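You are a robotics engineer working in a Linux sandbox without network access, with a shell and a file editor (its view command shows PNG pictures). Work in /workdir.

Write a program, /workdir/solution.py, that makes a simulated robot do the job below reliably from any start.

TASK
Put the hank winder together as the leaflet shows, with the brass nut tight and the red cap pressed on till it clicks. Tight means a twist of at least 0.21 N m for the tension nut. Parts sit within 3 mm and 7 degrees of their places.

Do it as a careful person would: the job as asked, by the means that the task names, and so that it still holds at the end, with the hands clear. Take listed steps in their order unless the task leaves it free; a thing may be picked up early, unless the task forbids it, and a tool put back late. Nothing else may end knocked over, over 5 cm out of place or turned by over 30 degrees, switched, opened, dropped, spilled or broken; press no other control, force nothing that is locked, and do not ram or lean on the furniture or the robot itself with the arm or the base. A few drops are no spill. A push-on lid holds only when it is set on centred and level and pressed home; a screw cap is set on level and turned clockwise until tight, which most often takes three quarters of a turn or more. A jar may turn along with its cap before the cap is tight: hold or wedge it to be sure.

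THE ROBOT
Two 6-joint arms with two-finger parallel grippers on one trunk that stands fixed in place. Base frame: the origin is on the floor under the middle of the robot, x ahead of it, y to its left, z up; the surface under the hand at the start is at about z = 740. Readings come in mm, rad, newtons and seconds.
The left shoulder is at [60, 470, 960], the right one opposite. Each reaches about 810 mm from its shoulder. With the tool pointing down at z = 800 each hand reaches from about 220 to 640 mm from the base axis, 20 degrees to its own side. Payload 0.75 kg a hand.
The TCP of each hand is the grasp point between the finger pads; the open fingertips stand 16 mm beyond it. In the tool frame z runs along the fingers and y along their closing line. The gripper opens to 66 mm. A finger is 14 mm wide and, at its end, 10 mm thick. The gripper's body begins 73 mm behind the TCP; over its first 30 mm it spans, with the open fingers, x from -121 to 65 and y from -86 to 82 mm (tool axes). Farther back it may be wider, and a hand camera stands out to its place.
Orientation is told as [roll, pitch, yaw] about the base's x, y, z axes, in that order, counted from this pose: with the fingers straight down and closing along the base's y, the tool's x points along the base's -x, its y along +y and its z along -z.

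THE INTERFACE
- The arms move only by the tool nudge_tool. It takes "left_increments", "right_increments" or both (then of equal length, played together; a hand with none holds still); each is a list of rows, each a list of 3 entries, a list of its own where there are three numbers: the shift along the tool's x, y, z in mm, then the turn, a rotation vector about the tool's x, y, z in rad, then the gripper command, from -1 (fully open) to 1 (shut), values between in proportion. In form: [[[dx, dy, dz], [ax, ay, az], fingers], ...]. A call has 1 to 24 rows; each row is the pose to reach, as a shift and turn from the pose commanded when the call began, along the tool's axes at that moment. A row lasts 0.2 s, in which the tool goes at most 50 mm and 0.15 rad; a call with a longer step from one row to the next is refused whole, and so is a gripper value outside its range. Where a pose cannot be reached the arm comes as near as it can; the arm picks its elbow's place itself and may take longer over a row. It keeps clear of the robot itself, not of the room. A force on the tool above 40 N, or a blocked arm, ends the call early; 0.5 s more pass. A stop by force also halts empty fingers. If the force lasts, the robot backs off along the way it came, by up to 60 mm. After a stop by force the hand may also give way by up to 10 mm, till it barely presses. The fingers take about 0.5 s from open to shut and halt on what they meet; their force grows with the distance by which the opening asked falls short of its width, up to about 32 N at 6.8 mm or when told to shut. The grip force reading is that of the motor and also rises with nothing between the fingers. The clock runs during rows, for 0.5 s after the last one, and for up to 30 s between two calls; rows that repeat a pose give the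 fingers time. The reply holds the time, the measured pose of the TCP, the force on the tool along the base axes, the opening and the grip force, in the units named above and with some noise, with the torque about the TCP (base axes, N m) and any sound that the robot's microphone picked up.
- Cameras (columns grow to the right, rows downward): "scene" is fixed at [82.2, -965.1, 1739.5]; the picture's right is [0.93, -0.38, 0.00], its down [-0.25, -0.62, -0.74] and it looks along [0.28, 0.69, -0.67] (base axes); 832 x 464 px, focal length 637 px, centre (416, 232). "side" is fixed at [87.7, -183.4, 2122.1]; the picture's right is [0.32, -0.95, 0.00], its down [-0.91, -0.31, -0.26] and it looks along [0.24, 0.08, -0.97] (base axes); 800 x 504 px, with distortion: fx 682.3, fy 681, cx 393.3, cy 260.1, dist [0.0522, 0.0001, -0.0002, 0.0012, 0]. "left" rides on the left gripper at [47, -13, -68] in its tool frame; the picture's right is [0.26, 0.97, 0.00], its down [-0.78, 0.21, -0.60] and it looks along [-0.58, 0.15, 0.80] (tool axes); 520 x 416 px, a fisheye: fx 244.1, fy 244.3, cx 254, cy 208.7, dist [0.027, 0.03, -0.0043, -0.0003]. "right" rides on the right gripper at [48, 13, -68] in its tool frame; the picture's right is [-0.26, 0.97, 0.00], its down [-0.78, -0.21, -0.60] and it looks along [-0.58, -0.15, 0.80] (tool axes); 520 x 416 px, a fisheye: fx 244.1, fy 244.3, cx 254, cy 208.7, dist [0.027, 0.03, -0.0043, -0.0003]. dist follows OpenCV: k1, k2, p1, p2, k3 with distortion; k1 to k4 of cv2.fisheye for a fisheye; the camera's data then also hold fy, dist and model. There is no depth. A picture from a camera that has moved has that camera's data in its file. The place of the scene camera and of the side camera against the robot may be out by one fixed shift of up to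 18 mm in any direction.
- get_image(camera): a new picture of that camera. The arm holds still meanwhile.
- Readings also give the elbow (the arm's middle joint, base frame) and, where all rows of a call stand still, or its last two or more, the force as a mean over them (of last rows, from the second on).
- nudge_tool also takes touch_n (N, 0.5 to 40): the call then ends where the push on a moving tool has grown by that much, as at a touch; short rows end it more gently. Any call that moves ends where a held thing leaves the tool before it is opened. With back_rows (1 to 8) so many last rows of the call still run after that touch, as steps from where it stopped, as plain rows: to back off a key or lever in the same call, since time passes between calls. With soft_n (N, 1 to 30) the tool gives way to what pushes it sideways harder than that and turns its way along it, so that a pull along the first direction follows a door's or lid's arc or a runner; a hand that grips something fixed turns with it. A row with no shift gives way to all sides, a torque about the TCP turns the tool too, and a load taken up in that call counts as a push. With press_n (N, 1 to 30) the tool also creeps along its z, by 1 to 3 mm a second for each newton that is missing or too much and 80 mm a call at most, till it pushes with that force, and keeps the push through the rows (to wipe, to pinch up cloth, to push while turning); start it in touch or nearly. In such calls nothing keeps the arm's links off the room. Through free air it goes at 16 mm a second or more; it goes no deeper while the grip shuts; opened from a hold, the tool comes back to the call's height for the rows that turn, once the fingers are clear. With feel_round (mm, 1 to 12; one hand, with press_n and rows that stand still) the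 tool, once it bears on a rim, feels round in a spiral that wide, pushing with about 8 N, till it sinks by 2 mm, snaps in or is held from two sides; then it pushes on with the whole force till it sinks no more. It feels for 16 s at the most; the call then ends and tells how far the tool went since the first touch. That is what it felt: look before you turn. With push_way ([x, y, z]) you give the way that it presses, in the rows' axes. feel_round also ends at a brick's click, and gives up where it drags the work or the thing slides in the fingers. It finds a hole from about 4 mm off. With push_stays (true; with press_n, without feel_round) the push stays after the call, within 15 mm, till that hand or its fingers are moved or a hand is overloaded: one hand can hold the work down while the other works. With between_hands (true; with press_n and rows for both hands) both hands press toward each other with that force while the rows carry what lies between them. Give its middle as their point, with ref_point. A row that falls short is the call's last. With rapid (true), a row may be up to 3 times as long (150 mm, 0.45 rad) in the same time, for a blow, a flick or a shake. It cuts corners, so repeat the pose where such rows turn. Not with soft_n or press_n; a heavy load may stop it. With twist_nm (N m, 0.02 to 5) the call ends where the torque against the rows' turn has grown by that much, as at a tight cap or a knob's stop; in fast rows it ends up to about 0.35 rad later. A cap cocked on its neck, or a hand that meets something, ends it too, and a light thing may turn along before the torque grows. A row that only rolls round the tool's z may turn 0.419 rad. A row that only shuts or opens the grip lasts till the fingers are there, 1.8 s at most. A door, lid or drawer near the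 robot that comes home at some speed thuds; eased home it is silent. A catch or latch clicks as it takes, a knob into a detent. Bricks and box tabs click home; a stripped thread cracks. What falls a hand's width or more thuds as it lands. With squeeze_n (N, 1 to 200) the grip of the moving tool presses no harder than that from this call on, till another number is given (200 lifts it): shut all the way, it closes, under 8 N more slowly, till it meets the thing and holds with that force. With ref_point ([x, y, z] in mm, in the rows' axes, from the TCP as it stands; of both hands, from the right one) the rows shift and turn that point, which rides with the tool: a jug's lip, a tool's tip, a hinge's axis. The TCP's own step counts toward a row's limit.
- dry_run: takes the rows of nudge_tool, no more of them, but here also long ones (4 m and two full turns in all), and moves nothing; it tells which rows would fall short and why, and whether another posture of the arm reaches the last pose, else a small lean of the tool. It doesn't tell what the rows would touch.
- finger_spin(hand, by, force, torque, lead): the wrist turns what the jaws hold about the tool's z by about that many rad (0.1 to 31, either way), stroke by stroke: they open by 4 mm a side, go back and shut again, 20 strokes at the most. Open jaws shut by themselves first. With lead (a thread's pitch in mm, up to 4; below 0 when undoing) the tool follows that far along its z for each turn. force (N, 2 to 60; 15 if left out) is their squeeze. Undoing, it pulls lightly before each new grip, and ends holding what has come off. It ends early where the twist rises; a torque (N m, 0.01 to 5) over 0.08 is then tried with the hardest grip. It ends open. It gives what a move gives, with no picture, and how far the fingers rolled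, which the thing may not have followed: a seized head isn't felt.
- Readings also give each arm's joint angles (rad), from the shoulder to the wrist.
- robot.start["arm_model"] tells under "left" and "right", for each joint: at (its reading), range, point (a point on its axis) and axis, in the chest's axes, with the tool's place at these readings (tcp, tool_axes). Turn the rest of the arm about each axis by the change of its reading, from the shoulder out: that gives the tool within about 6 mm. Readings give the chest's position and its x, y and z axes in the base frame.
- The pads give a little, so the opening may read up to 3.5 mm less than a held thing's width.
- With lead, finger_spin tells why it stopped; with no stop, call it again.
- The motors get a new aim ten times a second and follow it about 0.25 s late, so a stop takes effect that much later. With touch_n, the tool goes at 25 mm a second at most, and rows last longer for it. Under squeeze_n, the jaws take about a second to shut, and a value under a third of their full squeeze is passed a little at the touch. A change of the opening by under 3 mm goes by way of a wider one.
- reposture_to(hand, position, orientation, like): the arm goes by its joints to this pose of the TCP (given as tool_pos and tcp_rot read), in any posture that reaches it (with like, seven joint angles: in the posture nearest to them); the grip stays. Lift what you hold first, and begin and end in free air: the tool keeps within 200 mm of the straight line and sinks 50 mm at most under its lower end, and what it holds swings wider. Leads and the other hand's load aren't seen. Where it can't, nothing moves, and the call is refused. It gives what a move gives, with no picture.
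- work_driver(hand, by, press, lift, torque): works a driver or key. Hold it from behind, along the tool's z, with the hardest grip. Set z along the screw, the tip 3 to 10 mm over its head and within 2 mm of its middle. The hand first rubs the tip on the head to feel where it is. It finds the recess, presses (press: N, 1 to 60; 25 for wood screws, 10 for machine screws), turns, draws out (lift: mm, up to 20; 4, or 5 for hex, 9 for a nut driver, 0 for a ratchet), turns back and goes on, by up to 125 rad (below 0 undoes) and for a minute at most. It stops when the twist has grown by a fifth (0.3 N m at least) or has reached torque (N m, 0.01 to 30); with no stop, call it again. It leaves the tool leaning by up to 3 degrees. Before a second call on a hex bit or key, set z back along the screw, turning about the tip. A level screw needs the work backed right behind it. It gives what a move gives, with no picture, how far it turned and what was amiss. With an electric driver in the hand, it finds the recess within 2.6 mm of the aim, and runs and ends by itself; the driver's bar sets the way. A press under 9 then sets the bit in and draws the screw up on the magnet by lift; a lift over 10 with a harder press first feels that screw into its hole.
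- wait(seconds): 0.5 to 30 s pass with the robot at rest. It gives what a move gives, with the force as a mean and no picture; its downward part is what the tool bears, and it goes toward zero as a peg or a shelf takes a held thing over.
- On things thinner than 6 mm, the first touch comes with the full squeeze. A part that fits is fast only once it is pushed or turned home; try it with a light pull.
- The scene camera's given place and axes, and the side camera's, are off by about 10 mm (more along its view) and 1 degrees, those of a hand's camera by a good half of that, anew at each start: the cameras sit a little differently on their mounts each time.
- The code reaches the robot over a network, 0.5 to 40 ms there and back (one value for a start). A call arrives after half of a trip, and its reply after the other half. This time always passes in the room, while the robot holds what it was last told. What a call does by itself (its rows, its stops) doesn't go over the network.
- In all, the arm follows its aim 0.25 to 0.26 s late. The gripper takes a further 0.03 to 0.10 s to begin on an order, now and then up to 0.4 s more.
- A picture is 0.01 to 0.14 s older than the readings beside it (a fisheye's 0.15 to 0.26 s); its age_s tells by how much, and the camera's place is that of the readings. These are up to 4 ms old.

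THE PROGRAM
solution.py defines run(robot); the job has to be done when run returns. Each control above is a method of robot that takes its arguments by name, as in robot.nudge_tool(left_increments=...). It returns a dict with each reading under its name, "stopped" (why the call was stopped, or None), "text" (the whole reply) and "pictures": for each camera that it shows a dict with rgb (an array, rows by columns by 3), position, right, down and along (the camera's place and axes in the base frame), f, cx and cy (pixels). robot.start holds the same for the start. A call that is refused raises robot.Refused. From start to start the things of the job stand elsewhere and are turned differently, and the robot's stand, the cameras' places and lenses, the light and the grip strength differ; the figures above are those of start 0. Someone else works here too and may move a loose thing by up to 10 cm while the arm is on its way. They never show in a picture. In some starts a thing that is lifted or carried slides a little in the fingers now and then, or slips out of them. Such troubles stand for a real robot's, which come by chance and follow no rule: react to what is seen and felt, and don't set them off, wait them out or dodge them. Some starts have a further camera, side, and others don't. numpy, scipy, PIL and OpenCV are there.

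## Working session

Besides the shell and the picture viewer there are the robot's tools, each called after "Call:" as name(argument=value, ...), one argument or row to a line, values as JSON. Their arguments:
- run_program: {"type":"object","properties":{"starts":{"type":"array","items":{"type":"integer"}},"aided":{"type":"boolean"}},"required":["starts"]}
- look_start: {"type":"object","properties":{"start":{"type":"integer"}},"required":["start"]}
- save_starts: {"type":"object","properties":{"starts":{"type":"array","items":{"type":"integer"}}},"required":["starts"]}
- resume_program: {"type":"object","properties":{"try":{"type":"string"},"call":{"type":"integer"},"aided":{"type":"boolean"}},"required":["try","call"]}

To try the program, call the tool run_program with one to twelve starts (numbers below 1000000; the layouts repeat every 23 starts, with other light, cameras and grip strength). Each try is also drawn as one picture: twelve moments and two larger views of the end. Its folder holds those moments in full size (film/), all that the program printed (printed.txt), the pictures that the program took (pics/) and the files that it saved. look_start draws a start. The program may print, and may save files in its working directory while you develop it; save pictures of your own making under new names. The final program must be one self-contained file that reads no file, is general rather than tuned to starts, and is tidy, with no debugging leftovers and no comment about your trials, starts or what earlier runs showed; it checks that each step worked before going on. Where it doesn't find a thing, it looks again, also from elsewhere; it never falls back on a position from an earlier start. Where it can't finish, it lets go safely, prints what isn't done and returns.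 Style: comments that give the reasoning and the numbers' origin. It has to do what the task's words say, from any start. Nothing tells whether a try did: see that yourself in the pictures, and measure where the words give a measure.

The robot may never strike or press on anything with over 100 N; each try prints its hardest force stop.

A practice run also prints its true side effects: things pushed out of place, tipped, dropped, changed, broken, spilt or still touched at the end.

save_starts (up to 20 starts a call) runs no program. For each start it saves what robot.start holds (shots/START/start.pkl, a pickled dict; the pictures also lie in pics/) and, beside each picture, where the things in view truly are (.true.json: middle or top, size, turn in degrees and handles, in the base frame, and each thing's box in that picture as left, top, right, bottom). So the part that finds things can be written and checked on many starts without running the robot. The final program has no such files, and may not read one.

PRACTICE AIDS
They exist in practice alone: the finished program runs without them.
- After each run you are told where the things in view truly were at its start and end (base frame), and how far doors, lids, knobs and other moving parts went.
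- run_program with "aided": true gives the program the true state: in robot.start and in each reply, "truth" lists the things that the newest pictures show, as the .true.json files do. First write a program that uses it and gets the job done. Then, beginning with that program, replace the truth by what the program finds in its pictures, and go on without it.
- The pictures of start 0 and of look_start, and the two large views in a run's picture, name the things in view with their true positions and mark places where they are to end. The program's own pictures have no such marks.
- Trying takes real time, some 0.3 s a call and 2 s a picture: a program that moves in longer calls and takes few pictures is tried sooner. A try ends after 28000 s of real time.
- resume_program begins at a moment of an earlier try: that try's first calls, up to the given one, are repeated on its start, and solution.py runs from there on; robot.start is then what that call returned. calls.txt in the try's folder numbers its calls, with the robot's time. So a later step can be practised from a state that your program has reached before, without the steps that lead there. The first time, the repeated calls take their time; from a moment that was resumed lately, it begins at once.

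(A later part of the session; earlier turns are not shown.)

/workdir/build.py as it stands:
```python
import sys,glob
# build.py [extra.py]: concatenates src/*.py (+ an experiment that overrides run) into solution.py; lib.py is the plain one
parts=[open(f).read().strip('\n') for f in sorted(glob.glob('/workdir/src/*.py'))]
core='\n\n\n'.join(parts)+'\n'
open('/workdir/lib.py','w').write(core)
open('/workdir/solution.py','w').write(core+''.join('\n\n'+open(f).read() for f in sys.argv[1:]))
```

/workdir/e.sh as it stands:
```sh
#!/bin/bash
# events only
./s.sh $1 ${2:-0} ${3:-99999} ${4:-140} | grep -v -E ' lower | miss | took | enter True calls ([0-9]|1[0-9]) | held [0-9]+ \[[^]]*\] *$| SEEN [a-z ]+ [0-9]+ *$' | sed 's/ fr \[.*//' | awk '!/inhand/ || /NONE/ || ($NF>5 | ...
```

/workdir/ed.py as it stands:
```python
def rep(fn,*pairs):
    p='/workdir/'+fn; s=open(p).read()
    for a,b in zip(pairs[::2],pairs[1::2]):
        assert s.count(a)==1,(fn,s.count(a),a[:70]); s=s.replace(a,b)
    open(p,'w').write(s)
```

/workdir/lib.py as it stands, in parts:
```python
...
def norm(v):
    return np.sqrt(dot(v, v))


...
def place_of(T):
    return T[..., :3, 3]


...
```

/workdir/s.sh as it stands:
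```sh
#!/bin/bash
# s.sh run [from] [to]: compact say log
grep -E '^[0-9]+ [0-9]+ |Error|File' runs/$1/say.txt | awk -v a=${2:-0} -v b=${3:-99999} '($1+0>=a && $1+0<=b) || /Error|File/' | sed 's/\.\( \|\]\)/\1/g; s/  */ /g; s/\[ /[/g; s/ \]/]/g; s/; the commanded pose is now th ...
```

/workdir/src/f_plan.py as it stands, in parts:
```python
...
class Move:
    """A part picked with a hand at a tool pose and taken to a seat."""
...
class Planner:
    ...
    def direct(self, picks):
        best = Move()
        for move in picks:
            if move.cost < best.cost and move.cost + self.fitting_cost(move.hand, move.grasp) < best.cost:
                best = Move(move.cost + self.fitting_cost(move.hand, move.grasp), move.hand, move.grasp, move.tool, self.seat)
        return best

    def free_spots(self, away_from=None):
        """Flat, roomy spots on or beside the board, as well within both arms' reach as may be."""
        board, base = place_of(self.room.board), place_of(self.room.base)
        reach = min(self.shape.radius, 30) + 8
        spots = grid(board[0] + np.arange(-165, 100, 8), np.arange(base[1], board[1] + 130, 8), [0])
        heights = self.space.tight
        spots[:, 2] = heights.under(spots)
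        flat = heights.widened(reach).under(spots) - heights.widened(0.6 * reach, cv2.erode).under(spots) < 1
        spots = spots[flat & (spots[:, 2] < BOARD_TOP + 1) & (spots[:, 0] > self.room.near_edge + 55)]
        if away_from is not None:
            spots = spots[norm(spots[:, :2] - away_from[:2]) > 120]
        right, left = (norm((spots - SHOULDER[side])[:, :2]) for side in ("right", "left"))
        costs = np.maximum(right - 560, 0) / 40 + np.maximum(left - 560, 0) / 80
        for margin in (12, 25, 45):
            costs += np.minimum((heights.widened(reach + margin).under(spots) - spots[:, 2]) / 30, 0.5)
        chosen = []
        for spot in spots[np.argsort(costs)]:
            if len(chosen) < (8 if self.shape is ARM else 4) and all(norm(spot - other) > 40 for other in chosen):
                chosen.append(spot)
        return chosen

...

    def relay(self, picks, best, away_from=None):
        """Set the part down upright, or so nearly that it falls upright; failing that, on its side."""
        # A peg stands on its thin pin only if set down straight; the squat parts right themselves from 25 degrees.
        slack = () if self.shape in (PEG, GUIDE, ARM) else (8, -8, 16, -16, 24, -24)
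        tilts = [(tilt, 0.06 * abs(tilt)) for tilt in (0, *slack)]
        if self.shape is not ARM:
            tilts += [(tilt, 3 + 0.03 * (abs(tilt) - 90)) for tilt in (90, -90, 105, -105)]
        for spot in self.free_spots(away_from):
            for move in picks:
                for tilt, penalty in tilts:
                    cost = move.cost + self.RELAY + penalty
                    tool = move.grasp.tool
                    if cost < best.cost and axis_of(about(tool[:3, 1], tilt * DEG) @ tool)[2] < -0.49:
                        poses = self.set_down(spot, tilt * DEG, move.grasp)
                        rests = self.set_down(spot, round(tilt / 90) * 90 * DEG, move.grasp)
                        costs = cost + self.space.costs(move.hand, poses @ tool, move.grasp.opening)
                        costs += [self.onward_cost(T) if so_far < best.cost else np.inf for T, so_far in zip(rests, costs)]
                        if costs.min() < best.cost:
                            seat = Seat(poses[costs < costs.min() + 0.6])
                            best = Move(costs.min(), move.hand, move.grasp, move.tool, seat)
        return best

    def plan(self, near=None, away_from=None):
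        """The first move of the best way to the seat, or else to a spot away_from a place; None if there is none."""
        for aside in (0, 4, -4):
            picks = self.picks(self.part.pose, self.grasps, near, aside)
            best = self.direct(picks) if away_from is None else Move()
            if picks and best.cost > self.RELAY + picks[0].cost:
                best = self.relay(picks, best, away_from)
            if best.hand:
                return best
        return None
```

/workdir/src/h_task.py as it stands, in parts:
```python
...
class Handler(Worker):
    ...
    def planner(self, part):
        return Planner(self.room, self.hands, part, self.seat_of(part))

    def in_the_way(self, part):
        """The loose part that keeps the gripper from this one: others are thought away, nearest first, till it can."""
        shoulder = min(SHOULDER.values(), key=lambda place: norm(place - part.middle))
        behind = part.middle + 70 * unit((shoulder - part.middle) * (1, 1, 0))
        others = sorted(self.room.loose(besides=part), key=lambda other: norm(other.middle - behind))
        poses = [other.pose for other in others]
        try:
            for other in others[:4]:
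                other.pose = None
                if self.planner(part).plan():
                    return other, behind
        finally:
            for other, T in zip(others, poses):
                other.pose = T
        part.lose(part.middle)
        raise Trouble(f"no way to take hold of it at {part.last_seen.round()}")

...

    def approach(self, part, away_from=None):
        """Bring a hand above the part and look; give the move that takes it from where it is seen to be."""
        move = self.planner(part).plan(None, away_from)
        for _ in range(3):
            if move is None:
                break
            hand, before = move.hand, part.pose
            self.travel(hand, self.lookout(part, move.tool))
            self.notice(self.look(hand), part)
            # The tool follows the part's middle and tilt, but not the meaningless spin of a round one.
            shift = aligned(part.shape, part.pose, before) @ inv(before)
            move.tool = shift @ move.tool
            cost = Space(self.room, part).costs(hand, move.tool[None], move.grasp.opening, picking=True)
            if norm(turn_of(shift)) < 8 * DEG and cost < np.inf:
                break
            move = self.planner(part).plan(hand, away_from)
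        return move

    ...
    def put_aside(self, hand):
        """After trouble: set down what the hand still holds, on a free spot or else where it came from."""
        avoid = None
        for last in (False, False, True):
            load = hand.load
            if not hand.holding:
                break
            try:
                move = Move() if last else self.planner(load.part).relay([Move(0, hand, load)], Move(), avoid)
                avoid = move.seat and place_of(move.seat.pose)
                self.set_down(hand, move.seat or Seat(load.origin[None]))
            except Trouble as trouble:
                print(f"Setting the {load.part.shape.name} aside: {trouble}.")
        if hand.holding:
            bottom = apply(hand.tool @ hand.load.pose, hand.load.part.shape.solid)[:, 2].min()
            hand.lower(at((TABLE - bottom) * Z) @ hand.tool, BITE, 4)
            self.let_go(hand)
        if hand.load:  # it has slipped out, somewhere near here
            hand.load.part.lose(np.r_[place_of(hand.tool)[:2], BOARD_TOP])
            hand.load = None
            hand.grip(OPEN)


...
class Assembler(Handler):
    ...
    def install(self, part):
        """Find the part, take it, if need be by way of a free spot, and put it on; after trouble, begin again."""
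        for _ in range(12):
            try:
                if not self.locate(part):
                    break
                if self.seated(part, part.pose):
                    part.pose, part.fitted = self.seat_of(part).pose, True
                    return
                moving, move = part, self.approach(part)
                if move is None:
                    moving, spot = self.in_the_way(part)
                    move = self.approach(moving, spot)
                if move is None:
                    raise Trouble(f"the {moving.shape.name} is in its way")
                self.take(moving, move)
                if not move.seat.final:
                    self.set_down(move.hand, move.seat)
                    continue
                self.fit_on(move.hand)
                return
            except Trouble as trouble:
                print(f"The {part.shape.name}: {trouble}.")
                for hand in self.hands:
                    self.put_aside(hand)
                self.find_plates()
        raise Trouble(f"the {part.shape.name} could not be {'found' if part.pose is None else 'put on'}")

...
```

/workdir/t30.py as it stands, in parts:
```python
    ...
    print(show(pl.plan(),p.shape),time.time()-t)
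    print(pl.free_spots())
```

```bash
cd /workdir && python - <<'E'
from ed import rep
rep('src/f_plan.py','''    def free_spots(self, away_from=None):''','''    def free_spots(self, away_from):''',
'''        if away_from is not None:
            spots = spots[norm(spots[:, :2] - away_from[:2]) > 120]
''','''        for place in away_from:
            spots = spots[norm(spots[:, :2] - place[:2]) > 120]
''',
'''    def relay(self, picks, best, away_from=None):''','''    def relay(self, picks, best, away_from):''',
'''    def plan(self, near=None, away_from=None):
        """The first move of the best way to the seat, or else to a spot away_from a place; None if there is none."""''',
'''    def plan(self, near=None, away_from=()):
        """The first move of the best way to the seat, or else to a spot away_from some places; None if there is none."""''',
'''self.direct(picks) if away_from is None else Move()''','''Move() if away_from else self.direct(picks)''')
rep('src/h_task.py','''        """The loose part that keeps the gripper from this one: others are thought away, nearest first, till it can."""''',
'''        """The loose part that keeps this one from being moved, and the places that it has to keep away from.

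        The others are thought away, nearest first, until there is a way.
        """''',
'''                if self.planner(part).plan():
                    return other, behind
''','''                move = self.planner(part).plan()
                if move:
                    return other, [behind, place_of(move.seat.pose)]
''',
'''            for other in others[:4]:''','''            for other in others:''',
'''    def approach(self, part, away_from=None):''','''    def approach(self, part, away_from=()):''',
'''        avoid = None
''','''        tried = []
''',
'''.relay([Move(0, hand, load)], Move(), avoid)
                avoid = move.seat and place_of(move.seat.pose)
''','''.relay([Move(0, hand, load)], Move(), tried)
                tried += [place_of(move.seat.pose)] if move.seat else []
''',
'''                    moving, spot = self.in_the_way(part)
                    move = self.approach(moving, spot)''','''                    moving, places = self.in_the_way(part)
                    move = self.approach(moving, places)''')
rep('t30.py',"pl.free_spots()","pl.free_spots(())")
E
python build.py; timeout 500 python mc.py "[240,244,13]" v | cut -c1-600
```

```text
asher:r-15(1.3) | spool:l-15(3.6)>393,-37/0 r-15(0.9) | cone:l-20(5.8)>393,-29/0 r-15(1.4) | nut:l-15(3.6)>393,-21/0 r-15(0.8) | guide:[peg]l-20(3.0)>393,43/0 l-40(3.4)>401,-141/0 r-5(0.1) | bush:l45(6.1)>393,-21/8 r0(0.0) | g arm:l-20(2.8)>393,-77/0 r0(0.1) | d cap:l-65(7.4)>401,-141/24 r0(0.0) | peg:l-10(2.1)>393,-21/0 r0(0.0) | peg:r10(0.8)
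asher:l-10(2.9)>408,-9/0 r-5(0.6) | spool:r-25(2.4) | cone:r0(0.0) | nut:r-5(0.1) | guide:r-50(5.1)>400,-65/0 r0(0.0) | bush: | g arm:l-30(3.6)>392,-153/0 r0(0.1) | d cap:r-20(2.0) | peg:l45(4.3)>400,-17/0 r0(0.0) | peg:l-60(6.8)>400,-17/0 r0(0.0)
244 5 bush: board[87, -194, 754] leaf -109 reach 663/800 tilt 0 yaw 0 r[804, 787, 349, 349, 0] l[0, 0, 0, 0, 0] picks 0
asher:r0(0.5) | spool:r-15(1.0) | cone:l-5(2.5)>394,-35/8 r0(0.0) | nut:l45(4.3)>394,-27/8 r0(0.0) | guide:r30(2.9)>410,-107/0 r0(0.0) | bush:r50(4.5)>394,-99/8 r0(0.0) | g arm:l-15(3.6)>426,-35/0 r0(0.1) | d cap:r45(5.4)>410,-107/8 r0(0.0) | peg:l-15(2.2)>394,-35/0 r0(0.0) | peg:r-20(1.5)
1 of 3 relays 7.0 cpu 24.28878978
```

```bash
cd /workdir && python build.py dbg.py && du -sh runs && df -h /workdir | tail -1
```

```text
1.3G	runs
/dev/vda        252G  2.9G   79G   4% /
```

Call:
run_program(
  starts=[11,21,22,24,26,27,28,29,30,31,33,37],
  aided=true,
)

```text
start 11: the program ran to its end; ended at 1294 s after 776 calls; force stops 0; side effects: none; picture: runs/019_start11/film.png
truly, at the start (base frame, mm): cork drag washer middle [492.0, -115.0, 755.0], turned 152.0 degrees; feed spool middle [446.0, 137.0, 769.0], turned -131.0 degrees; tension cone middle [349.0, 93.0, 757.0], turned 103.0 degrees; line guide middle [560.0, -130.0, 782.0], turned -90.0 degrees; arm bush middle [339.0, 197.0, 754.0], turned -6.0 degrees; winding arm middle [483.0, -6.0, 765.0], turned -146.0 degrees; hank peg middle [552.0, -220.0, 773.0], turned 143.0 degrees; hank peg middle [616.0, 169.0, 773.0], turned 162.0 degrees; tension nut middle [319.0, -176.0, 751.0], turned -175.0 degrees; spindle cap middle [640.0, -153.0, 749.0], turned 53.0 degrees; winder parts board middle [470.0, -5.0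, 752.0], turned -90.0 degrees; winder base middle [460.0, -365.0, 787.0], turned -90.0 degrees
truly, at the end (base frame, mm): cork drag washer middle [461.0, -250.0, 760.0], turned 137.0 degrees; feed spool middle [461.0, -250.0, 786.0], turned -79.0 degrees; tension cone middle [461.0, -250.0, 814.0], turned 121.0 degrees; line guide middle [460.0, -313.0, 787.0], turned 90.0 degrees; arm bush middle [460.0, -429.0, 768.0], turned -141.0 degrees; winding arm middle [460.0, -430.0, 790.0], turned 91.0 degrees; hank peg middle [459.0, -366.0, 816.0], turned 139.0 degrees; hank peg middle [462.0, -495.0, 816.0], turned 66.0 degrees; tension nut middle [460.0, -250.0, 831.0], turned 172.0 degrees; spindle cap middle [460.0, -430.0, 808.0], turned -136.0 degrees; yellow beaded hook middle [377.0, -658.0, 756.0], turned -82.0 degrees; winder base middle [460.0, -365.0, 787.0], turned -90.0 degrees; blue beaded hook middle [463.0, -675.0, 756.0], turned -96.0 degrees; yellow rig braid middle [391.0, -763.0, 750.0]; red beaded hook middle [559.0, -662.0, 756.0], turned -76.0 degrees
The winder is put together.
pics 100 cpu 45 mem 319 fitted 10

start 21: the program ran to its end; ended at 1592 s after 876 calls; force stops 3, the hardest at 40 N; side effects: none; picture: runs/019_start21/film.png
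truly, at the start (base frame, mm): cork drag washer middle [399.0, -28.0, 755.0], turned -90.0 degrees; feed spool middle [359.0, 280.0, 766.0], turned -62.0 degrees; tension cone middle [433.0, 271.0, 755.0], turned 172.0 degrees; line guide middle [560.0, -30.0, 782.0], turned -90.0 degrees; arm bush middle [396.0, 68.0, 763.0], turned -173.0 degrees; winding arm middle [637.0, 51.0, 748.0], turned -96.0 degrees; hank peg middle [381.0, -73.0, 782.0], turned -175.0 degrees; hank peg middle [379.0, -117.0, 773.0], turned 92.0 degrees; tension nut middle [321.0, 169.0, 753.0], turned -91.0 degrees; spindle cap middle [307.0, -158.0, 749.0], turned 32.0 degrees; winder parts board middle [470.0, 95.0, 752.0], turned -90.0 degrees; winder base middle [460.0, -265.0, 787.0], turned -90.0 degrees
truly, at the end (base frame, mm): cork drag washer middle [459.0, -150.0, 760.0], turned -112.0 degrees; feed spool middle [460.0, -150.0, 786.0], turned -146.0 degrees; tension cone middle [460.0, -149.0, 814.0], turned -32.0 degrees; line guide middle [460.0, -213.0, 787.0], turned -89.0 degrees; arm bush middle [460.0, -330.0, 768.0], turned -161.0 degrees; winding arm middle [638.0, 51.0, 748.0], turned -96.0 degrees; hank peg middle [376.0, -107.0, 749.0], turned -179.0 degrees; hank peg middle [351.0, -146.0, 749.0], turned 171.0 degrees; tension nut middle [460.0, -150.0, 831.0], turned -137.0 degrees; spindle cap middle [307.0, -158.0, 749.0], turned 32.0 degrees; yellow beaded hook middle [377.0, -558.0, 756.0], turned -82.0 degrees; blue beaded hook middle [462.0, -576.0, 756.0], turned -96.0 degrees; yellow rig braid middle [390.0, -663.0, 750.0]; winder base middle [460.0, -265.0, 787.0], turned -90.0 degrees; blue rig braid middle [470.0, -678.0, 750.0]; rig parts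 board middle [470.0, -675.0, 747.0], turned -90.0 degrees
Not done: the winding arm could not be put on. Not on the winder: winding arm, red cap, peg, peg.
pics 105 cpu 51 mem 319 fitted 6

start 22: the program ran to its end; ended at 1544 s after 887 calls; force stops 0; side effects: none; picture: runs/019_start22/film.png
truly, at the start (base frame, mm): cork drag washer middle [320.0, -76.0, 752.0], turned 1.0 degrees; feed spool middle [601.0, 228.0, 766.0], turned -165.0 degrees; tension cone middle [390.0, 191.0, 757.0], turned -20.0 degrees; line guide middle [560.0, -80.0, 782.0], turned -90.0 degrees; arm bush middle [307.0, 185.0, 753.0], turned 80.0 degrees; winding arm middle [460.0, 85.0, 765.0], turned -90.0 degrees; hank peg middle [644.0, 108.0, 749.0], turned -80.0 degrees; hank peg middle [638.0, -29.0, 773.0], turned -46.0 degrees; tension nut middle [433.0, -33.0, 758.0], turned 33.0 degrees; spindle cap middle [618.0, -161.0, 749.0], turned 31.0 degrees; winder parts board middle [470.0, 45.0, 752.0], turned -90.0 degrees; winder base middle [460.0, -315.0, 787.0], turned -90.0 degrees
truly, at the end (base frame, mm): cork drag washer middle [458.0, -200.0, 760.0], turned 27.0 degrees; feed spool middle [459.0, -200.0, 786.0], turned -22.0 degrees; tension cone middle [460.0, -200.0, 814.0], turned 170.0 degrees; line guide middle [460.0, -263.0, 787.0], turned 90.0 degrees; arm bush middle [459.0, -380.0, 768.0], turned 25.0 degrees; winding arm middle [460.0, -380.0, 790.0], turned -89.0 degrees; hank peg middle [459.0, -315.0, 816.0], turned -105.0 degrees; hank peg middle [460.0, -445.0, 816.0], turned -164.0 degrees; tension nut middle [459.0, -200.0, 831.0], turned -14.0 degrees; spindle cap middle [460.0, -380.0, 808.0], turned -135.0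 degrees; yellow beaded hook middle [377.0, -608.0, 756.0], turned -82.0 degrees; blue beaded hook middle [462.0, -626.0, 756.0], turned -96.0 degrees; winder base middle [460.0, -315.0, 787.0], turned -90.0 degrees; yellow rig braid middle [390.0, -713.0, 750.0]; red beaded hook middle [559.0, -612.0, 756.0], turned -76.0 degrees; blue rig braid middle [470.0, -728.0, 750.0]
The winder is put together.
pics 101 cpu 53 mem 298 fitted 10

start 24: the program ran to its end; ended at 1691 s after 1004 calls; force stops 0; side effects: none; picture: runs/019_start24/film.png
truly, at the start (base frame, mm): cork drag washer middle [361.0, -80.0, 753.0], turned -160.0 degrees; feed spool middle [623.0, 67.0, 766.0], turned -97.0 degrees; tension cone middle [639.0, 195.0, 748.0], turned -98.0 degrees; line guide middle [560.0, -30.0, 782.0], turned -90.0 degrees; arm bush middle [302.0, 236.0, 753.0], turned -85.0 degrees; winding arm middle [460.0, 135.0, 765.0], turned -90.0 degrees; hank peg middle [535.0, 277.0, 773.0], turned 41.0 degrees; hank peg middle [577.0, -112.0, 773.0], turned -103.0 degrees; tension nut middle [345.0, 183.0, 758.0], turned -153.0 degrees; spindle cap middle [532.0, 42.0, 758.0], turned -47.0 degrees; winder parts board middle [470.0, 95.0, 752.0], turned -90.0 degrees; winder base middle [460.0, -265.0, 787.0], turned -90.0 degrees
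truly, at the end (base frame, mm): cork drag washer middle [460.0, -150.0, 760.0], turned 151.0 degrees; feed spool middle [459.0, -150.0, 786.0], turned 153.0 degrees; tension cone middle [460.0, -150.0, 814.0], turned 70.0 degrees; line guide middle [459.0, -213.0, 787.0], turned -90.0 degrees; arm bush middle [459.0, -329.0, 768.0], turned -109.0 degrees; winding arm middle [460.0, -330.0, 790.0], turned 89.0 degrees; hank peg middle [459.0, -395.0, 816.0], turned -46.0 degrees; hank peg middle [461.0, -265.0, 816.0], turned 45.0 degrees; tension nut middle [459.0, -150.0, 831.0], turned 148.0 degrees; spindle cap middle [460.0, -330.0, 808.0], turned -97.0 degrees; yellow beaded hook middle [377.0, -558.0, 756.0], turned -82.0 degrees; blue beaded hook middle [462.0, -576.0, 756.0], turned -96.0 degrees; yellow rig braid middle [390.0, -663.0, 750.0]; winder base middle [460.0, -265.0, 787.0], turned -90.0 degrees; blue rig braid middle [470.0, -678.0, 750.0]; rig parts board middle [470.0, -675.0, 747.0], turned -90.0 degrees
The winder is put together.
pics 118 cpu 53 mem 317 fitted 10

start 26: the program ran to its end; ended at 1470 s after 912 calls; force stops 0; side effects: none; picture: runs/019_start26/film.png
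truly, at the start (base frame, mm): cork drag washer middle [310.0, -3.0, 746.0], turned -175.0 degrees; feed spool middle [470.0, 101.0, 769.0], turned 119.0 degrees; tension cone middle [614.0, 55.0, 757.0], turned -54.0 degrees; line guide middle [566.0, 23.0, 782.0], turned -90.0 degrees; arm bush middle [306.0, 162.0, 753.0], turned 88.0 degrees; winding arm middle [453.0, 243.0, 764.0], turned -105.0 degrees; hank peg middle [300.0, 121.0, 773.0], turned -96.0 degrees; hank peg middle [609.0, -52.0, 773.0], turned 92.0 degrees; tension nut middle [522.0, 179.0, 758.0], turned 119.0 degrees; spindle cap middle [345.0, 67.0, 758.0], turned 73.0 degrees; winder base middle [460.0, -215.0, 787.0], turned -90.0 degrees; winder parts board middle [476.0, 148.0, 752.0], turned -90.0 degrees
truly, at the end (base frame, mm): cork drag washer middle [460.0, -100.0, 760.0], turned 158.0 degrees; feed spool middle [460.0, -100.0, 786.0], turned 104.0 degrees; tension cone middle [460.0, -100.0, 814.0], turned -34.0 degrees; line guide middle [460.0, -163.0, 787.0], turned -90.0 degrees; arm bush middle [460.0, -280.0, 768.0], turned 164.0 degrees; winding arm middle [460.0, -280.0, 790.0], turned 90.0 degrees; hank peg middle [460.0, -345.0, 816.0], turned 145.0 degrees; hank peg middle [460.0, -215.0, 816.0], turned -15.0 degrees; tension nut middle [460.0, -100.0, 831.0], turned 64.0 degrees; spindle cap middle [460.0, -280.0, 808.0], turned -140.0 degrees; yellow beaded hook middle [377.0, -508.0, 756.0], turned -82.0 degrees; yellow rig braid middle [390.0, -613.0, 750.0]; blue beaded hook middle [462.0, -526.0, 756.0], turned -96.0 degrees; yellow lead weight middle [396.0, -697.0, 757.0], turned -104.0 degrees; blue rig braid middle [470.0, -628.0, 750.0]; rig parts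 board middle [470.0, -625.0, 747.0], turned -90.0 degrees
The winder is put together.
pics 98 cpu 50 mem 294 fitted 10

start 27: the program ran to its end; ended at 1338 s after 826 calls; force stops 0; side effects: none; picture: runs/019_start27/film.png
truly, at the start (base frame, mm): cork drag washer middle [375.0, -25.0, 755.0], turned -90.0 degrees; feed spool middle [569.0, 174.0, 769.0], turned 165.0 degrees; tension cone middle [490.0, 29.0, 757.0], turned -160.0 degrees; line guide middle [560.0, -30.0, 782.0], turned -90.0 degrees; arm bush middle [377.0, -105.0, 753.0], turned 17.0 degrees; winding arm middle [621.0, -74.0, 756.0], turned 176.0 degrees; hank peg middle [637.0, 115.0, 773.0], turned -70.0 degrees; hank peg middle [546.0, -126.0, 773.0], turned -165.0 degrees; tension nut middle [317.0, 285.0, 749.0], turned -24.0 degrees; spindle cap middle [519.0, 85.0, 758.0], turned 87.0 degrees; winder parts board middle [470.0, 95.0, 752.0], turned -90.0 degrees; winder base middle [460.0, -265.0, 787.0], turned -90.0 degrees
truly, at the end (base frame, mm): cork drag washer middle [461.0, -150.0, 760.0], turned -109.0 degrees; feed spool middle [460.0, -150.0, 786.0], turned -77.0 degrees; tension cone middle [460.0, -150.0, 814.0], turned 21.0 degrees; line guide middle [460.0, -213.0, 787.0], turned -90.0 degrees; arm bush middle [460.0, -330.0, 768.0], turned 35.0 degrees; winding arm middle [460.0, -330.0, 790.0], turned 90.0 degrees; hank peg middle [459.0, -395.0, 816.0], turned 178.0 degrees; hank peg middle [460.0, -265.0, 816.0], turned -14.0 degrees; tension nut middle [460.0, -150.0, 831.0], turned -98.0 degrees; spindle cap middle [460.0, -330.0, 808.0], turned 41.0 degrees; yellow beaded hook middle [377.0, -558.0, 756.0], turned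 -82.0 degrees; blue beaded hook middle [462.0, -576.0, 756.0], turned -96.0 degrees; yellow rig braid middle [390.0, -663.0, 750.0]; winder base middle [460.0, -265.0, 787.0], turned -90.0 degrees; blue rig braid middle [470.0, -678.0, 750.0]; rig parts board middle [470.0, -675.0, 747.0], turned -90.0 degrees
The winder is put together.
pics 94 cpu 47 mem 297 fitted 10

start 28: the program ran to its end; ended at 1386 s after 818 calls; force stops 0; side effects: none; picture: runs/019_start28/film.png
truly, at the start (base frame, mm): cork drag washer middle [307.0, 87.0, 746.0], turned 119.0 degrees; feed spool middle [530.0, -12.0, 769.0], turned 110.0 degrees; tension cone middle [411.0, 199.0, 748.0], turned 39.0 degrees; line guide middle [560.0, -130.0, 782.0], turned -90.0 degrees; arm bush middle [299.0, -119.0, 753.0], turned -84.0 degrees; winding arm middle [460.0, 35.0, 765.0], turned -90.0 degrees; hank peg middle [352.0, -72.0, 782.0], turned 6.0 degrees; hank peg middle [620.0, 86.0, 773.0], turned 80.0 degrees; tension nut middle [480.0, -97.0, 758.0], turned -139.0 degrees; spindle cap middle [405.0, -196.0, 751.0], turned -179.0 degrees; winder base middle [460.0, -365.0, 787.0], turned -90.0 degrees; winder parts board middle [470.0, -5.0, 752.0], turned -90.0 degrees
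truly, at the end (base frame, mm): cork drag washer middle [460.0, -249.0, 760.0], turned 101.0 degrees; feed spool middle [460.0, -250.0, 786.0], turned 37.0 degrees; tension cone middle [460.0, -250.0, 814.0], turned -129.0 degrees; line guide middle [460.0, -313.0, 787.0], turned -90.0 degrees; arm bush middle [459.0, -430.0, 768.0], turned 26.0 degrees; winding arm middle [460.0, -430.0, 790.0], turned -90.0 degrees; hank peg middle [460.0, -495.0, 816.0], turned -55.0 degrees; hank peg middle [460.0, -365.0, 816.0], turned 26.0 degrees; tension nut middle [460.0, -250.0, 831.0], turned 176.0 degrees; spindle cap middle [460.0, -430.0, 808.0], turned -149.0 degrees; yellow beaded hook middle [377.0, -658.0, 756.0], turned -82.0 degrees; winder base middle [460.0, -365.0, 787.0], turned -90.0 degrees; blue beaded hook middle [463.0, -675.0, 756.0], turned -96.0 degrees; yellow rig braid middle [391.0, -763.0, 750.0]; red beaded hook middle [559.0, -662.0, 756.0], turned -76.0 degrees
The winder is put together.
pics 92 cpu 49 mem 283 fitted 10

start 29: the program ran to its end; ended at 1969 s after 1184 calls; force stops 0; side effects: none; picture: runs/019_start29/film.png
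truly, at the start (base frame, mm): cork drag washer middle [547.0, -62.0, 755.0], turned -98.0 degrees; feed spool middle [686.0, 106.0, 765.0], turned -2.0 degrees; tension cone middle [361.0, 275.0, 748.0], turned -154.0 degrees; line guide middle [610.0, -30.0, 782.0], turned -90.0 degrees; arm bush middle [546.0, 45.0, 763.0], turned -45.0 degrees; winding arm middle [523.0, 125.0, 757.0], turned -169.0 degrees; hank peg middle [579.0, 198.0, 782.0], turned 67.0 degrees; hank peg middle [471.0, 202.0, 782.0], turned 86.0 degrees; tension nut middle [459.0, 55.0, 758.0], turned 154.0 degrees; spindle cap middle [390.0, -90.0, 751.0], turned -3.0 degrees; winder parts board middle [520.0, 95.0, 752.0], turned -90.0 degrees; winder base middle [510.0, -265.0, 787.0], turned -90.0 degrees
truly, at the end (base frame, mm): cork drag washer middle [509.0, -150.0, 760.0], turned -14.0 degrees; feed spool middle [509.0, -150.0, 786.0], turned -118.0 degrees; tension cone middle [509.0, -150.0, 814.0], turned 123.0 degrees; line guide middle [509.0, -213.0, 787.0], turned -90.0 degrees; arm bush middle [509.0, -330.0, 768.0], turned -94.0 degrees; winding arm middle [510.0, -330.0, 790.0], turned 90.0 degrees; hank peg middle [509.0, -265.0, 816.0], turned 10.0 degrees; hank peg middle [510.0, -395.0, 816.0], turned 32.0 degrees; tension nut middle [509.0, -150.0, 831.0], turned 75.0 degrees; spindle cap middle [510.0, -330.0, 808.0], turned -37.0 degrees; yellow beaded hook middle [427.0, -558.0, 756.0], turned -82.0 degrees; blue beaded hook middle [512.0, -576.0, 756.0], turned -96.0 degrees; winder base middle [510.0, -265.0, 787.0], turned -90.0 degrees; yellow lead weight middle [446.0, -747.0, 757.0], turned -104.0 degrees; rig parts board middle [520.0, -675.0, 747.0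], turned -90.0 degrees; red beaded hook middle [609.0, -562.0, 756.0], turned -76.0 degrees
The winder is put together.
pics 112 cpu 55 mem 296 fitted 10

start 30: the program ran to its end; ended at 1290 s after 783 calls; force stops 0; side effects: none; picture: runs/019_start30/film.png
truly, at the start (base frame, mm): cork drag washer middle [362.0, -99.0, 746.0], turned -136.0 degrees; feed spool middle [459.0, 263.0, 769.0], turned -100.0 degrees; tension cone middle [619.0, 126.0, 754.0], turned -134.0 degrees; line guide middle [560.0, -30.0, 782.0], turned -90.0 degrees; arm bush middle [314.0, 4.0, 754.0], turned -10.0 degrees; winding arm middle [572.0, 20.0, 757.0], turned -180.0 degrees; hank peg middle [566.0, 261.0, 782.0], turned 149.0 degrees; hank peg middle [298.0, -57.0, 773.0], turned 148.0 degrees; tension nut middle [510.0, 78.0, 758.0], turned -60.0 degrees; spindle cap middle [303.0, 59.0, 749.0], turned -149.0 degrees; winder parts board middle [470.0, 95.0, 752.0], turned -90.0 degrees; winder base middle [460.0, -265.0, 787.0], turned -90.0 degrees
truly, at the end (base frame, mm): cork drag washer middle [459.0, -150.0, 760.0], turned -153.0 degrees; feed spool middle [459.0, -150.0, 786.0], turned 124.0 degrees; tension cone middle [459.0, -150.0, 814.0], turned -85.0 degrees; line guide middle [459.0, -213.0, 787.0], turned 91.0 degrees; arm bush middle [459.0, -330.0, 768.0], turned 11.0 degrees; winding arm middle [459.0, -330.0, 790.0], turned 90.0 degrees; hank peg middle [459.0, -394.0, 816.0], turned 54.0 degrees; hank peg middle [460.0, -264.0, 816.0], turned 105.0 degrees; tension nut middle [459.0, -150.0, 831.0], turned -113.0 degrees; spindle cap middle [460.0, -330.0, 808.0], turned -160.0 degrees; yellow beaded hook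 middle [377.0, -558.0, 756.0], turned -82.0 degrees; blue beaded hook middle [462.0, -576.0, 756.0], turned -96.0 degrees; yellow rig braid middle [390.0, -663.0, 750.0]; winder base middle [459.0, -265.0, 787.0], turned -90.0 degrees; blue rig braid middle [470.0, -678.0, 750.0]; rig parts board middle [470.0, -675.0, 747.0], turned -90.0 degrees
The winder is put together.
pics 89 cpu 45 mem 296 fitted 10

start 31: the program ran to its end; ended at 1363 s after 822 calls; force stops 0; side effects: none; picture: runs/019_start31/film.png
truly, at the start (base frame, mm): cork drag washer middle [614.0, -80.0, 754.0], turned 45.0 degrees; feed spool middle [657.0, 97.0, 760.0], turned -153.0 degrees; tension cone middle [341.0, 18.0, 757.0], turned -18.0 degrees; line guide middle [560.0, -130.0, 782.0], turned -90.0 degrees; arm bush middle [437.0, -108.0, 763.0], turned 148.0 degrees; winding arm middle [431.0, 79.0, 762.0], turned 101.0 degrees; hank peg middle [336.0, 142.0, 782.0], turned -171.0 degrees; hank peg middle [473.0, -35.0, 782.0], turned -96.0 degrees; tension nut middle [320.0, -75.0, 753.0], turned 8.0 degrees; spindle cap middle [308.0, -33.0, 751.0], turned 92.0 degrees; winder base middle [460.0, -365.0, 787.0], turned -90.0 degrees; winder parts board middle [470.0, -5.0, 752.0], turned -90.0 degrees; winder leaflet middle [800.0, -213.0, 873.0], turned -99.0 degrees
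truly, at the end (base frame, mm): cork drag washer middle [459.0, -250.0, 760.0], turned -89.0 degrees; feed spool middle [460.0, -250.0, 786.0], turned 55.0 degrees; tension cone middle [460.0, -250.0, 814.0], turned 23.0 degrees; line guide middle [460.0, -313.0, 787.0], turned -90.0 degrees; arm bush middle [459.0, -430.0, 768.0], turned 116.0 degrees; winding arm middle [460.0, -430.0, 790.0], turned 87.0 degrees; hank peg middle [457.0, -494.0, 816.0], turned 72.0 degrees; hank peg middle [463.0, -365.0, 816.0], turned -140.0 degrees; tension nut middle [460.0, -250.0, 831.0], turned 30.0 degrees; spindle cap middle [460.0, -430.0, 808.0], turned 82.0 degrees; yellow beaded hook middle [377.0, -658.0, 756.0], turned -82.0 degrees; winder base middle [460.0, -365.0, 787.0], turned -90.0 degrees; blue beaded hook middle [462.0, -676.0, 756.0], turned -96.0 degrees; yellow rig braid middle [390.0, -763.0, 750.0]; red beaded hook middle [559.0, -662.0, 756.0], turned -76.0 degrees
The winder is put together.
pics 92 cpu 48 mem 289 fitted 10

start 33: the program ran to its end; ended at 1286 s after 781 calls; force stops 0; side effects: none; picture: runs/019_start33/film.png
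truly, at the start (base frame, mm): cork drag washer middle [368.0, 143.0, 755.0], turned -90.0 degrees; feed spool middle [554.0, 113.0, 768.0], turned 104.0 degrees; tension cone middle [504.0, 20.0, 757.0], turned -20.0 degrees; line guide middle [493.0, -92.0, 782.0], turned -91.0 degrees; arm bush middle [388.0, 65.0, 763.0], turned 154.0 degrees; winding arm middle [555.0, -139.0, 754.0], turned -83.0 degrees; hank peg middle [453.0, 42.0, 782.0], turned -35.0 degrees; hank peg middle [306.0, -31.0, 782.0], turned -142.0 degrees; tension nut middle [361.0, 8.0, 758.0], turned 141.0 degrees; spindle cap middle [565.0, 238.0, 749.0], turned -117.0 degrees; winder parts board middle [405.0, 35.0, 752.0], turned -91.0 degrees; winder base middle [410.0, -315.0, 787.0], turned -90.0 degrees; winder leaflet middle [730.0, -43.0, 873.0], turned -81.0 degrees
truly, at the end (base frame, mm): cork drag washer middle [409.0, -200.0, 760.0], turned 162.0 degrees; feed spool middle [409.0, -200.0, 786.0], turned -53.0 degrees; tension cone middle [409.0, -200.0, 814.0], turned -56.0 degrees; line guide middle [410.0, -263.0, 787.0], turned -90.0 degrees; arm bush middle [409.0, -380.0, 768.0], turned -94.0 degrees; winding arm middle [410.0, -380.0, 790.0], turned 90.0 degrees; hank peg middle [409.0, -315.0, 816.0], turned 105.0 degrees; hank peg middle [410.0, -445.0, 816.0], turned 162.0 degrees; tension nut middle [409.0, -200.0, 831.0], turned 85.0 degrees; spindle cap middle [410.0, -379.0, 808.0], turned -176.0 degrees; yellow beaded hook middle [327.0, -608.0, 756.0], turned -82.0 degrees; blue beaded hook middle [413.0, -626.0, 756.0], turned -96.0 degrees; winder base middle [410.0, -315.0, 787.0], turned -90.0 degrees; yellow rig braid middle [341.0, -713.0, 750.0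]; red beaded hook middle [509.0, -612.0, 756.0], turned -76.0 degrees; blue rig braid middle [421.0, -728.0, 750.0]
The winder is put together.
pics 88 cpu 43 mem 301 fitted 10

start 37: the program ran to its end; ended at 1368 s after 837 calls; force stops 0; side effects: none; picture: runs/019_start37/film.png
truly, at the start (base frame, mm): cork drag washer middle [470.0, 165.0, 755.0], turned -33.0 degrees; feed spool middle [338.0, 352.0, 769.0], turned -98.0 degrees; tension cone middle [607.0, 146.0, 757.0], turned -96.0 degrees; line guide middle [560.0, 70.0, 782.0], turned -90.0 degrees; arm bush middle [303.0, 241.0, 754.0], turned -131.0 degrees; winding arm middle [551.0, 313.0, 764.0], turned -20.0 degrees; hank peg middle [373.0, 234.0, 782.0], turned -60.0 degrees; hank peg middle [625.0, 214.0, 773.0], turned 25.0 degrees; tension nut middle [322.0, 3.0, 749.0], turned -32.0 degrees; spindle cap middle [291.0, 143.0, 749.0], turned -103.0 degrees; winder parts board middle [470.0, 195.0, 752.0], turned -90.0 degrees; winder base middle [460.0, -165.0, 787.0], turned -90.0 degrees
truly, at the end (base frame, mm): cork drag washer middle [459.0, -50.0, 760.0], turned -74.0 degrees; feed spool middle [460.0, -50.0, 786.0], turned 124.0 degrees; tension cone middle [460.0, -50.0, 814.0], turned -164.0 degrees; line guide middle [459.0, -113.0, 787.0], turned -90.0 degrees; arm bush middle [460.0, -230.0, 768.0], turned 147.0 degrees; winding arm middle [459.0, -230.0, 790.0], turned -90.0 degrees; hank peg middle [460.0, -294.0, 816.0], turned -128.0 degrees; hank peg middle [460.0, -164.0, 816.0], turned -31.0 degrees; tension nut middle [460.0, -50.0, 831.0], turned -62.0 degrees; spindle cap middle [460.0, -230.0, 808.0], turned 75.0 degrees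; yellow beaded hook middle [377.0, -458.0, 756.0], turned -82.0 degrees; yellow rig braid middle [390.0, -563.0, 750.0]; blue beaded hook middle [462.0, -476.0, 756.0], turned -96.0 degrees; yellow lead weight middle [396.0, -647.0, 757.0], turned -104.0 degrees; blue rig braid middle [470.0, -578.0, 750.0]; rig parts board middle [470.0, -575.0, 747.0], turned -90.0 degrees
The winder is put together.
pics 90 cpu 48 mem 293 fitted 10
```

```bash
cd /workdir; ./e.sh 019_start21 480 900 | cut -c1-160 | head -70; ./e.sh 019_start31 600 | cut -c1-150
```

```text
484 884 MOVE 63 line guide [560.9 -29.6 775] tilt 0 r lean -35 z 30 cost 3.2 relay tilt 0
515 930 search 68 ['peg [352 -145.7 749.7] tilt 89']
515 930 PRINT The line guide: not where it was: peg.
519 939 plates [470.3 96.7 -0 460.2 -265.4 -0]
522 944 MOVE 69 line guide [345.3 -0.5 775.1] tilt 0 r lean -0 z 30 cost 0.0 final
581 1011 enter True calls 44
596 1030 plates [470.1 96.4 -0 460.3 -265.7 -0]
606 1051 search 77 ['bush [395.6 70.5 763.1] tilt 0']
606 1051 MOVE 76 bush [395.6 70.5 763.1] tilt 0 r lean -20 z 13 cost 1.6 final
638 1104 inhand 78 [-0.2 -0.2 0.3] tilt -0.8 err [1 0.9 -0.7]
647 1124 plates [470.3 96.4 -0 460.3 -265.7 -0]
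652 1138 MOVE 81 winding arm [638 49.8 748.3] tilt 0 l lean 25 z 12 cost 15.2 relay tilt 0
659 1148 PRINT The winding arm: the fingers are held up.
664 1162 plates [470.4 96.6 -0 460.3 -265.7 -0]
669 1174 MOVE 83 winding arm [638 49.7 748.5] tilt 0 l lean -15 z 12 cost 15.0 relay tilt 0
679 1186 ! l 2 : the force on the tool passed its limit at 40 N 
682 1190 PRINT The winding arm: the fingers are held up.
687 1202 plates [469.2 96.2 -0 460.4 -265.9 -0]
692 1216 MOVE 85 winding arm [638.3 49.7 748.4] tilt 0 l lean 15 z 12 cost 16.1 relay tilt 0
699 1226 PRINT The winding arm: the fingers are held up.
704 1239 plates [469.1 96.4 -0 460.4 -265.7 -0]
709 1254 MOVE 87 winding arm [638.4 49.7 748.4] tilt 0 l lean -35 z 12 cost 16.3 relay tilt 0
718 1266 PRINT The winding arm: the fingers are held up.
723 1280 plates [468.9 96.2 -0 460.1 -265.8 -0]
728 1295 MOVE 89 winding arm [638.5 49.7 748.4] tilt 0 l lean 20 z 12 cost 15.2 relay tilt 0
740 1309 PRINT The winding arm: the fingers are held up.
745 1323 plates [470.7 99.1 -0 460.2 -266.4 -0]
750 1335 MOVE 91 winding arm [638.5 49.7 748.4] tilt 0 l lean -15 z 12 cost 16.3 relay tilt 0
758 1346 PRINT The winding arm: the fingers are held up.
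763 1358 plates [471.6 99.3 -0 460.1 -265.8 -0]
768 1372 MOVE 93 winding arm [638.5 49.6 748.4] tilt 0 l lean 15 z 12 cost 17.2 relay tilt 0
776 1382 PRINT The winding arm: the fingers are held up.
781 1396 plates [471.6 99.1 -0 460.2 -266 -0]
786 1408 MOVE 95 winding arm [638.6 49.6 748.4] tilt 0 l lean -15 z 12 cost 17.3 relay tilt 0
795 1420 PRINT The winding arm: the fingers are held up.
800 1432 plates [470.9 99.5 -0 460.2 -266.1 -0]
805 1446 MOVE 97 winding arm [638.7 49.5 748.3] tilt 0 l lean 35 z 12 cost 17.2 relay tilt 0
812 1456 PRINT The winding arm: the fingers are held up.
817 1470 plates [470.9 99.7 -0 460.2 -265.8 -0]
822 1485 MOVE 99 winding arm [638.6 49.6 748.3] tilt 0 l lean -35 z 12 cost 17.3 relay tilt 0
829 1493 ! l 2 : the force on the tool passed its limit at 40 N 
832 1497 PRINT The winding arm: the fingers are held up.
837 1512 plates [471.2 99.3 -0 460.3 -266 -0]
842 1526 MOVE 101 winding arm [638.5 49.6 748.3] tilt 0 l lean 15 z 12 cost 18.2 relay tilt 0
850 1536 PRINT The winding arm: the fingers are held up.
855 1550 plates [471.2 99.2 -0 460.1 -266.1 -0]
860 1562 MOVE 103 winding arm [638.6 49.6 748.4] tilt 0 l lean -15 z 12 cost 18.3 relay tilt 0
867 1571 ! l 2 : the force on the tool passed its limit at 40 N 
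870 1575 PRINT The winding arm: the fingers are held up.
875 1587 plates [471.2 99.3 -0 460.3 -266.2 -0]
875 1587 PRINT Not done: the winding arm could not be put on Not on the winder: winding arm, red cap, peg, peg.
876 1592 PRINT pics 105 cpu 51 mem 319 fitted 6
607 1042 plates [466.4 4.3 -0 454.6 -362.7 0]
607 1042 arm -0.1 [0.4 -0.3 0.1]
611 1052 MOVE 68 red cap [301 -29.9 752.7] tilt 88 r lean 50 z 8 cost 5.0 relay tilt 16
637 1092 MOVE 71 red cap [334.5 -79.8 758.7] tilt 0 r lean -0 z 8 cost 0.0 final
664 1125 ! r heard: snap
665 1126 press 3 True [0.2 0.4 2.2]
673 1138 SEEN red cap 73 +3
683 1156 search 78 ['peg [468.1 -26.6 782.6] tilt 0']
683 1156 MOVE 77 peg [468.1 -26.6 782.6] tilt 0 r lean -10 z 23 cost 0.4 final
700 1186 arm -1.0 [0.3 -0.1 -0]
707 1194 ! r heard: pop
707 1194 enter False calls 7
711 1198 arm -1.5 [0.2 -0.1 0.1]
729 1217 arm -1.2 [0.4 -0.1 0.1]
738 1232 ! r heard: snap
739 1233 press 3 True [1 0 1.6]
741 1236 FINGERTIPS True
748 1249 MOVE 83 peg [330.2 148 782.9] tilt 11 l lean 5 z 23 cost 2.6 relay tilt 0
779 1300 MOVE 86 peg [333.2 -11.5 785.2] tilt 0 r lean -0 z 23 cost 0.0 final
793 1325 arm -1.1 [0.1 -0.2 -0]
808 1339 inhand 88 [-0 -0.1 0.1] tilt -0.0 err [-1.8 0 -0.1]
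813 1346 arm -1.1 [0.1 -0.2 -0]
820 1357 arm -1.1 [0.1 -0.2 -0]
820 1357 arm -1.1 [0.1 -0.2 -0]
820 1357 arm -1.1 [0.1 -0.2 -0]
820 1357 PRINT The winder is put together.
822 1363 PRINT pics 92 cpu 48 mem 289 fitted 10
```

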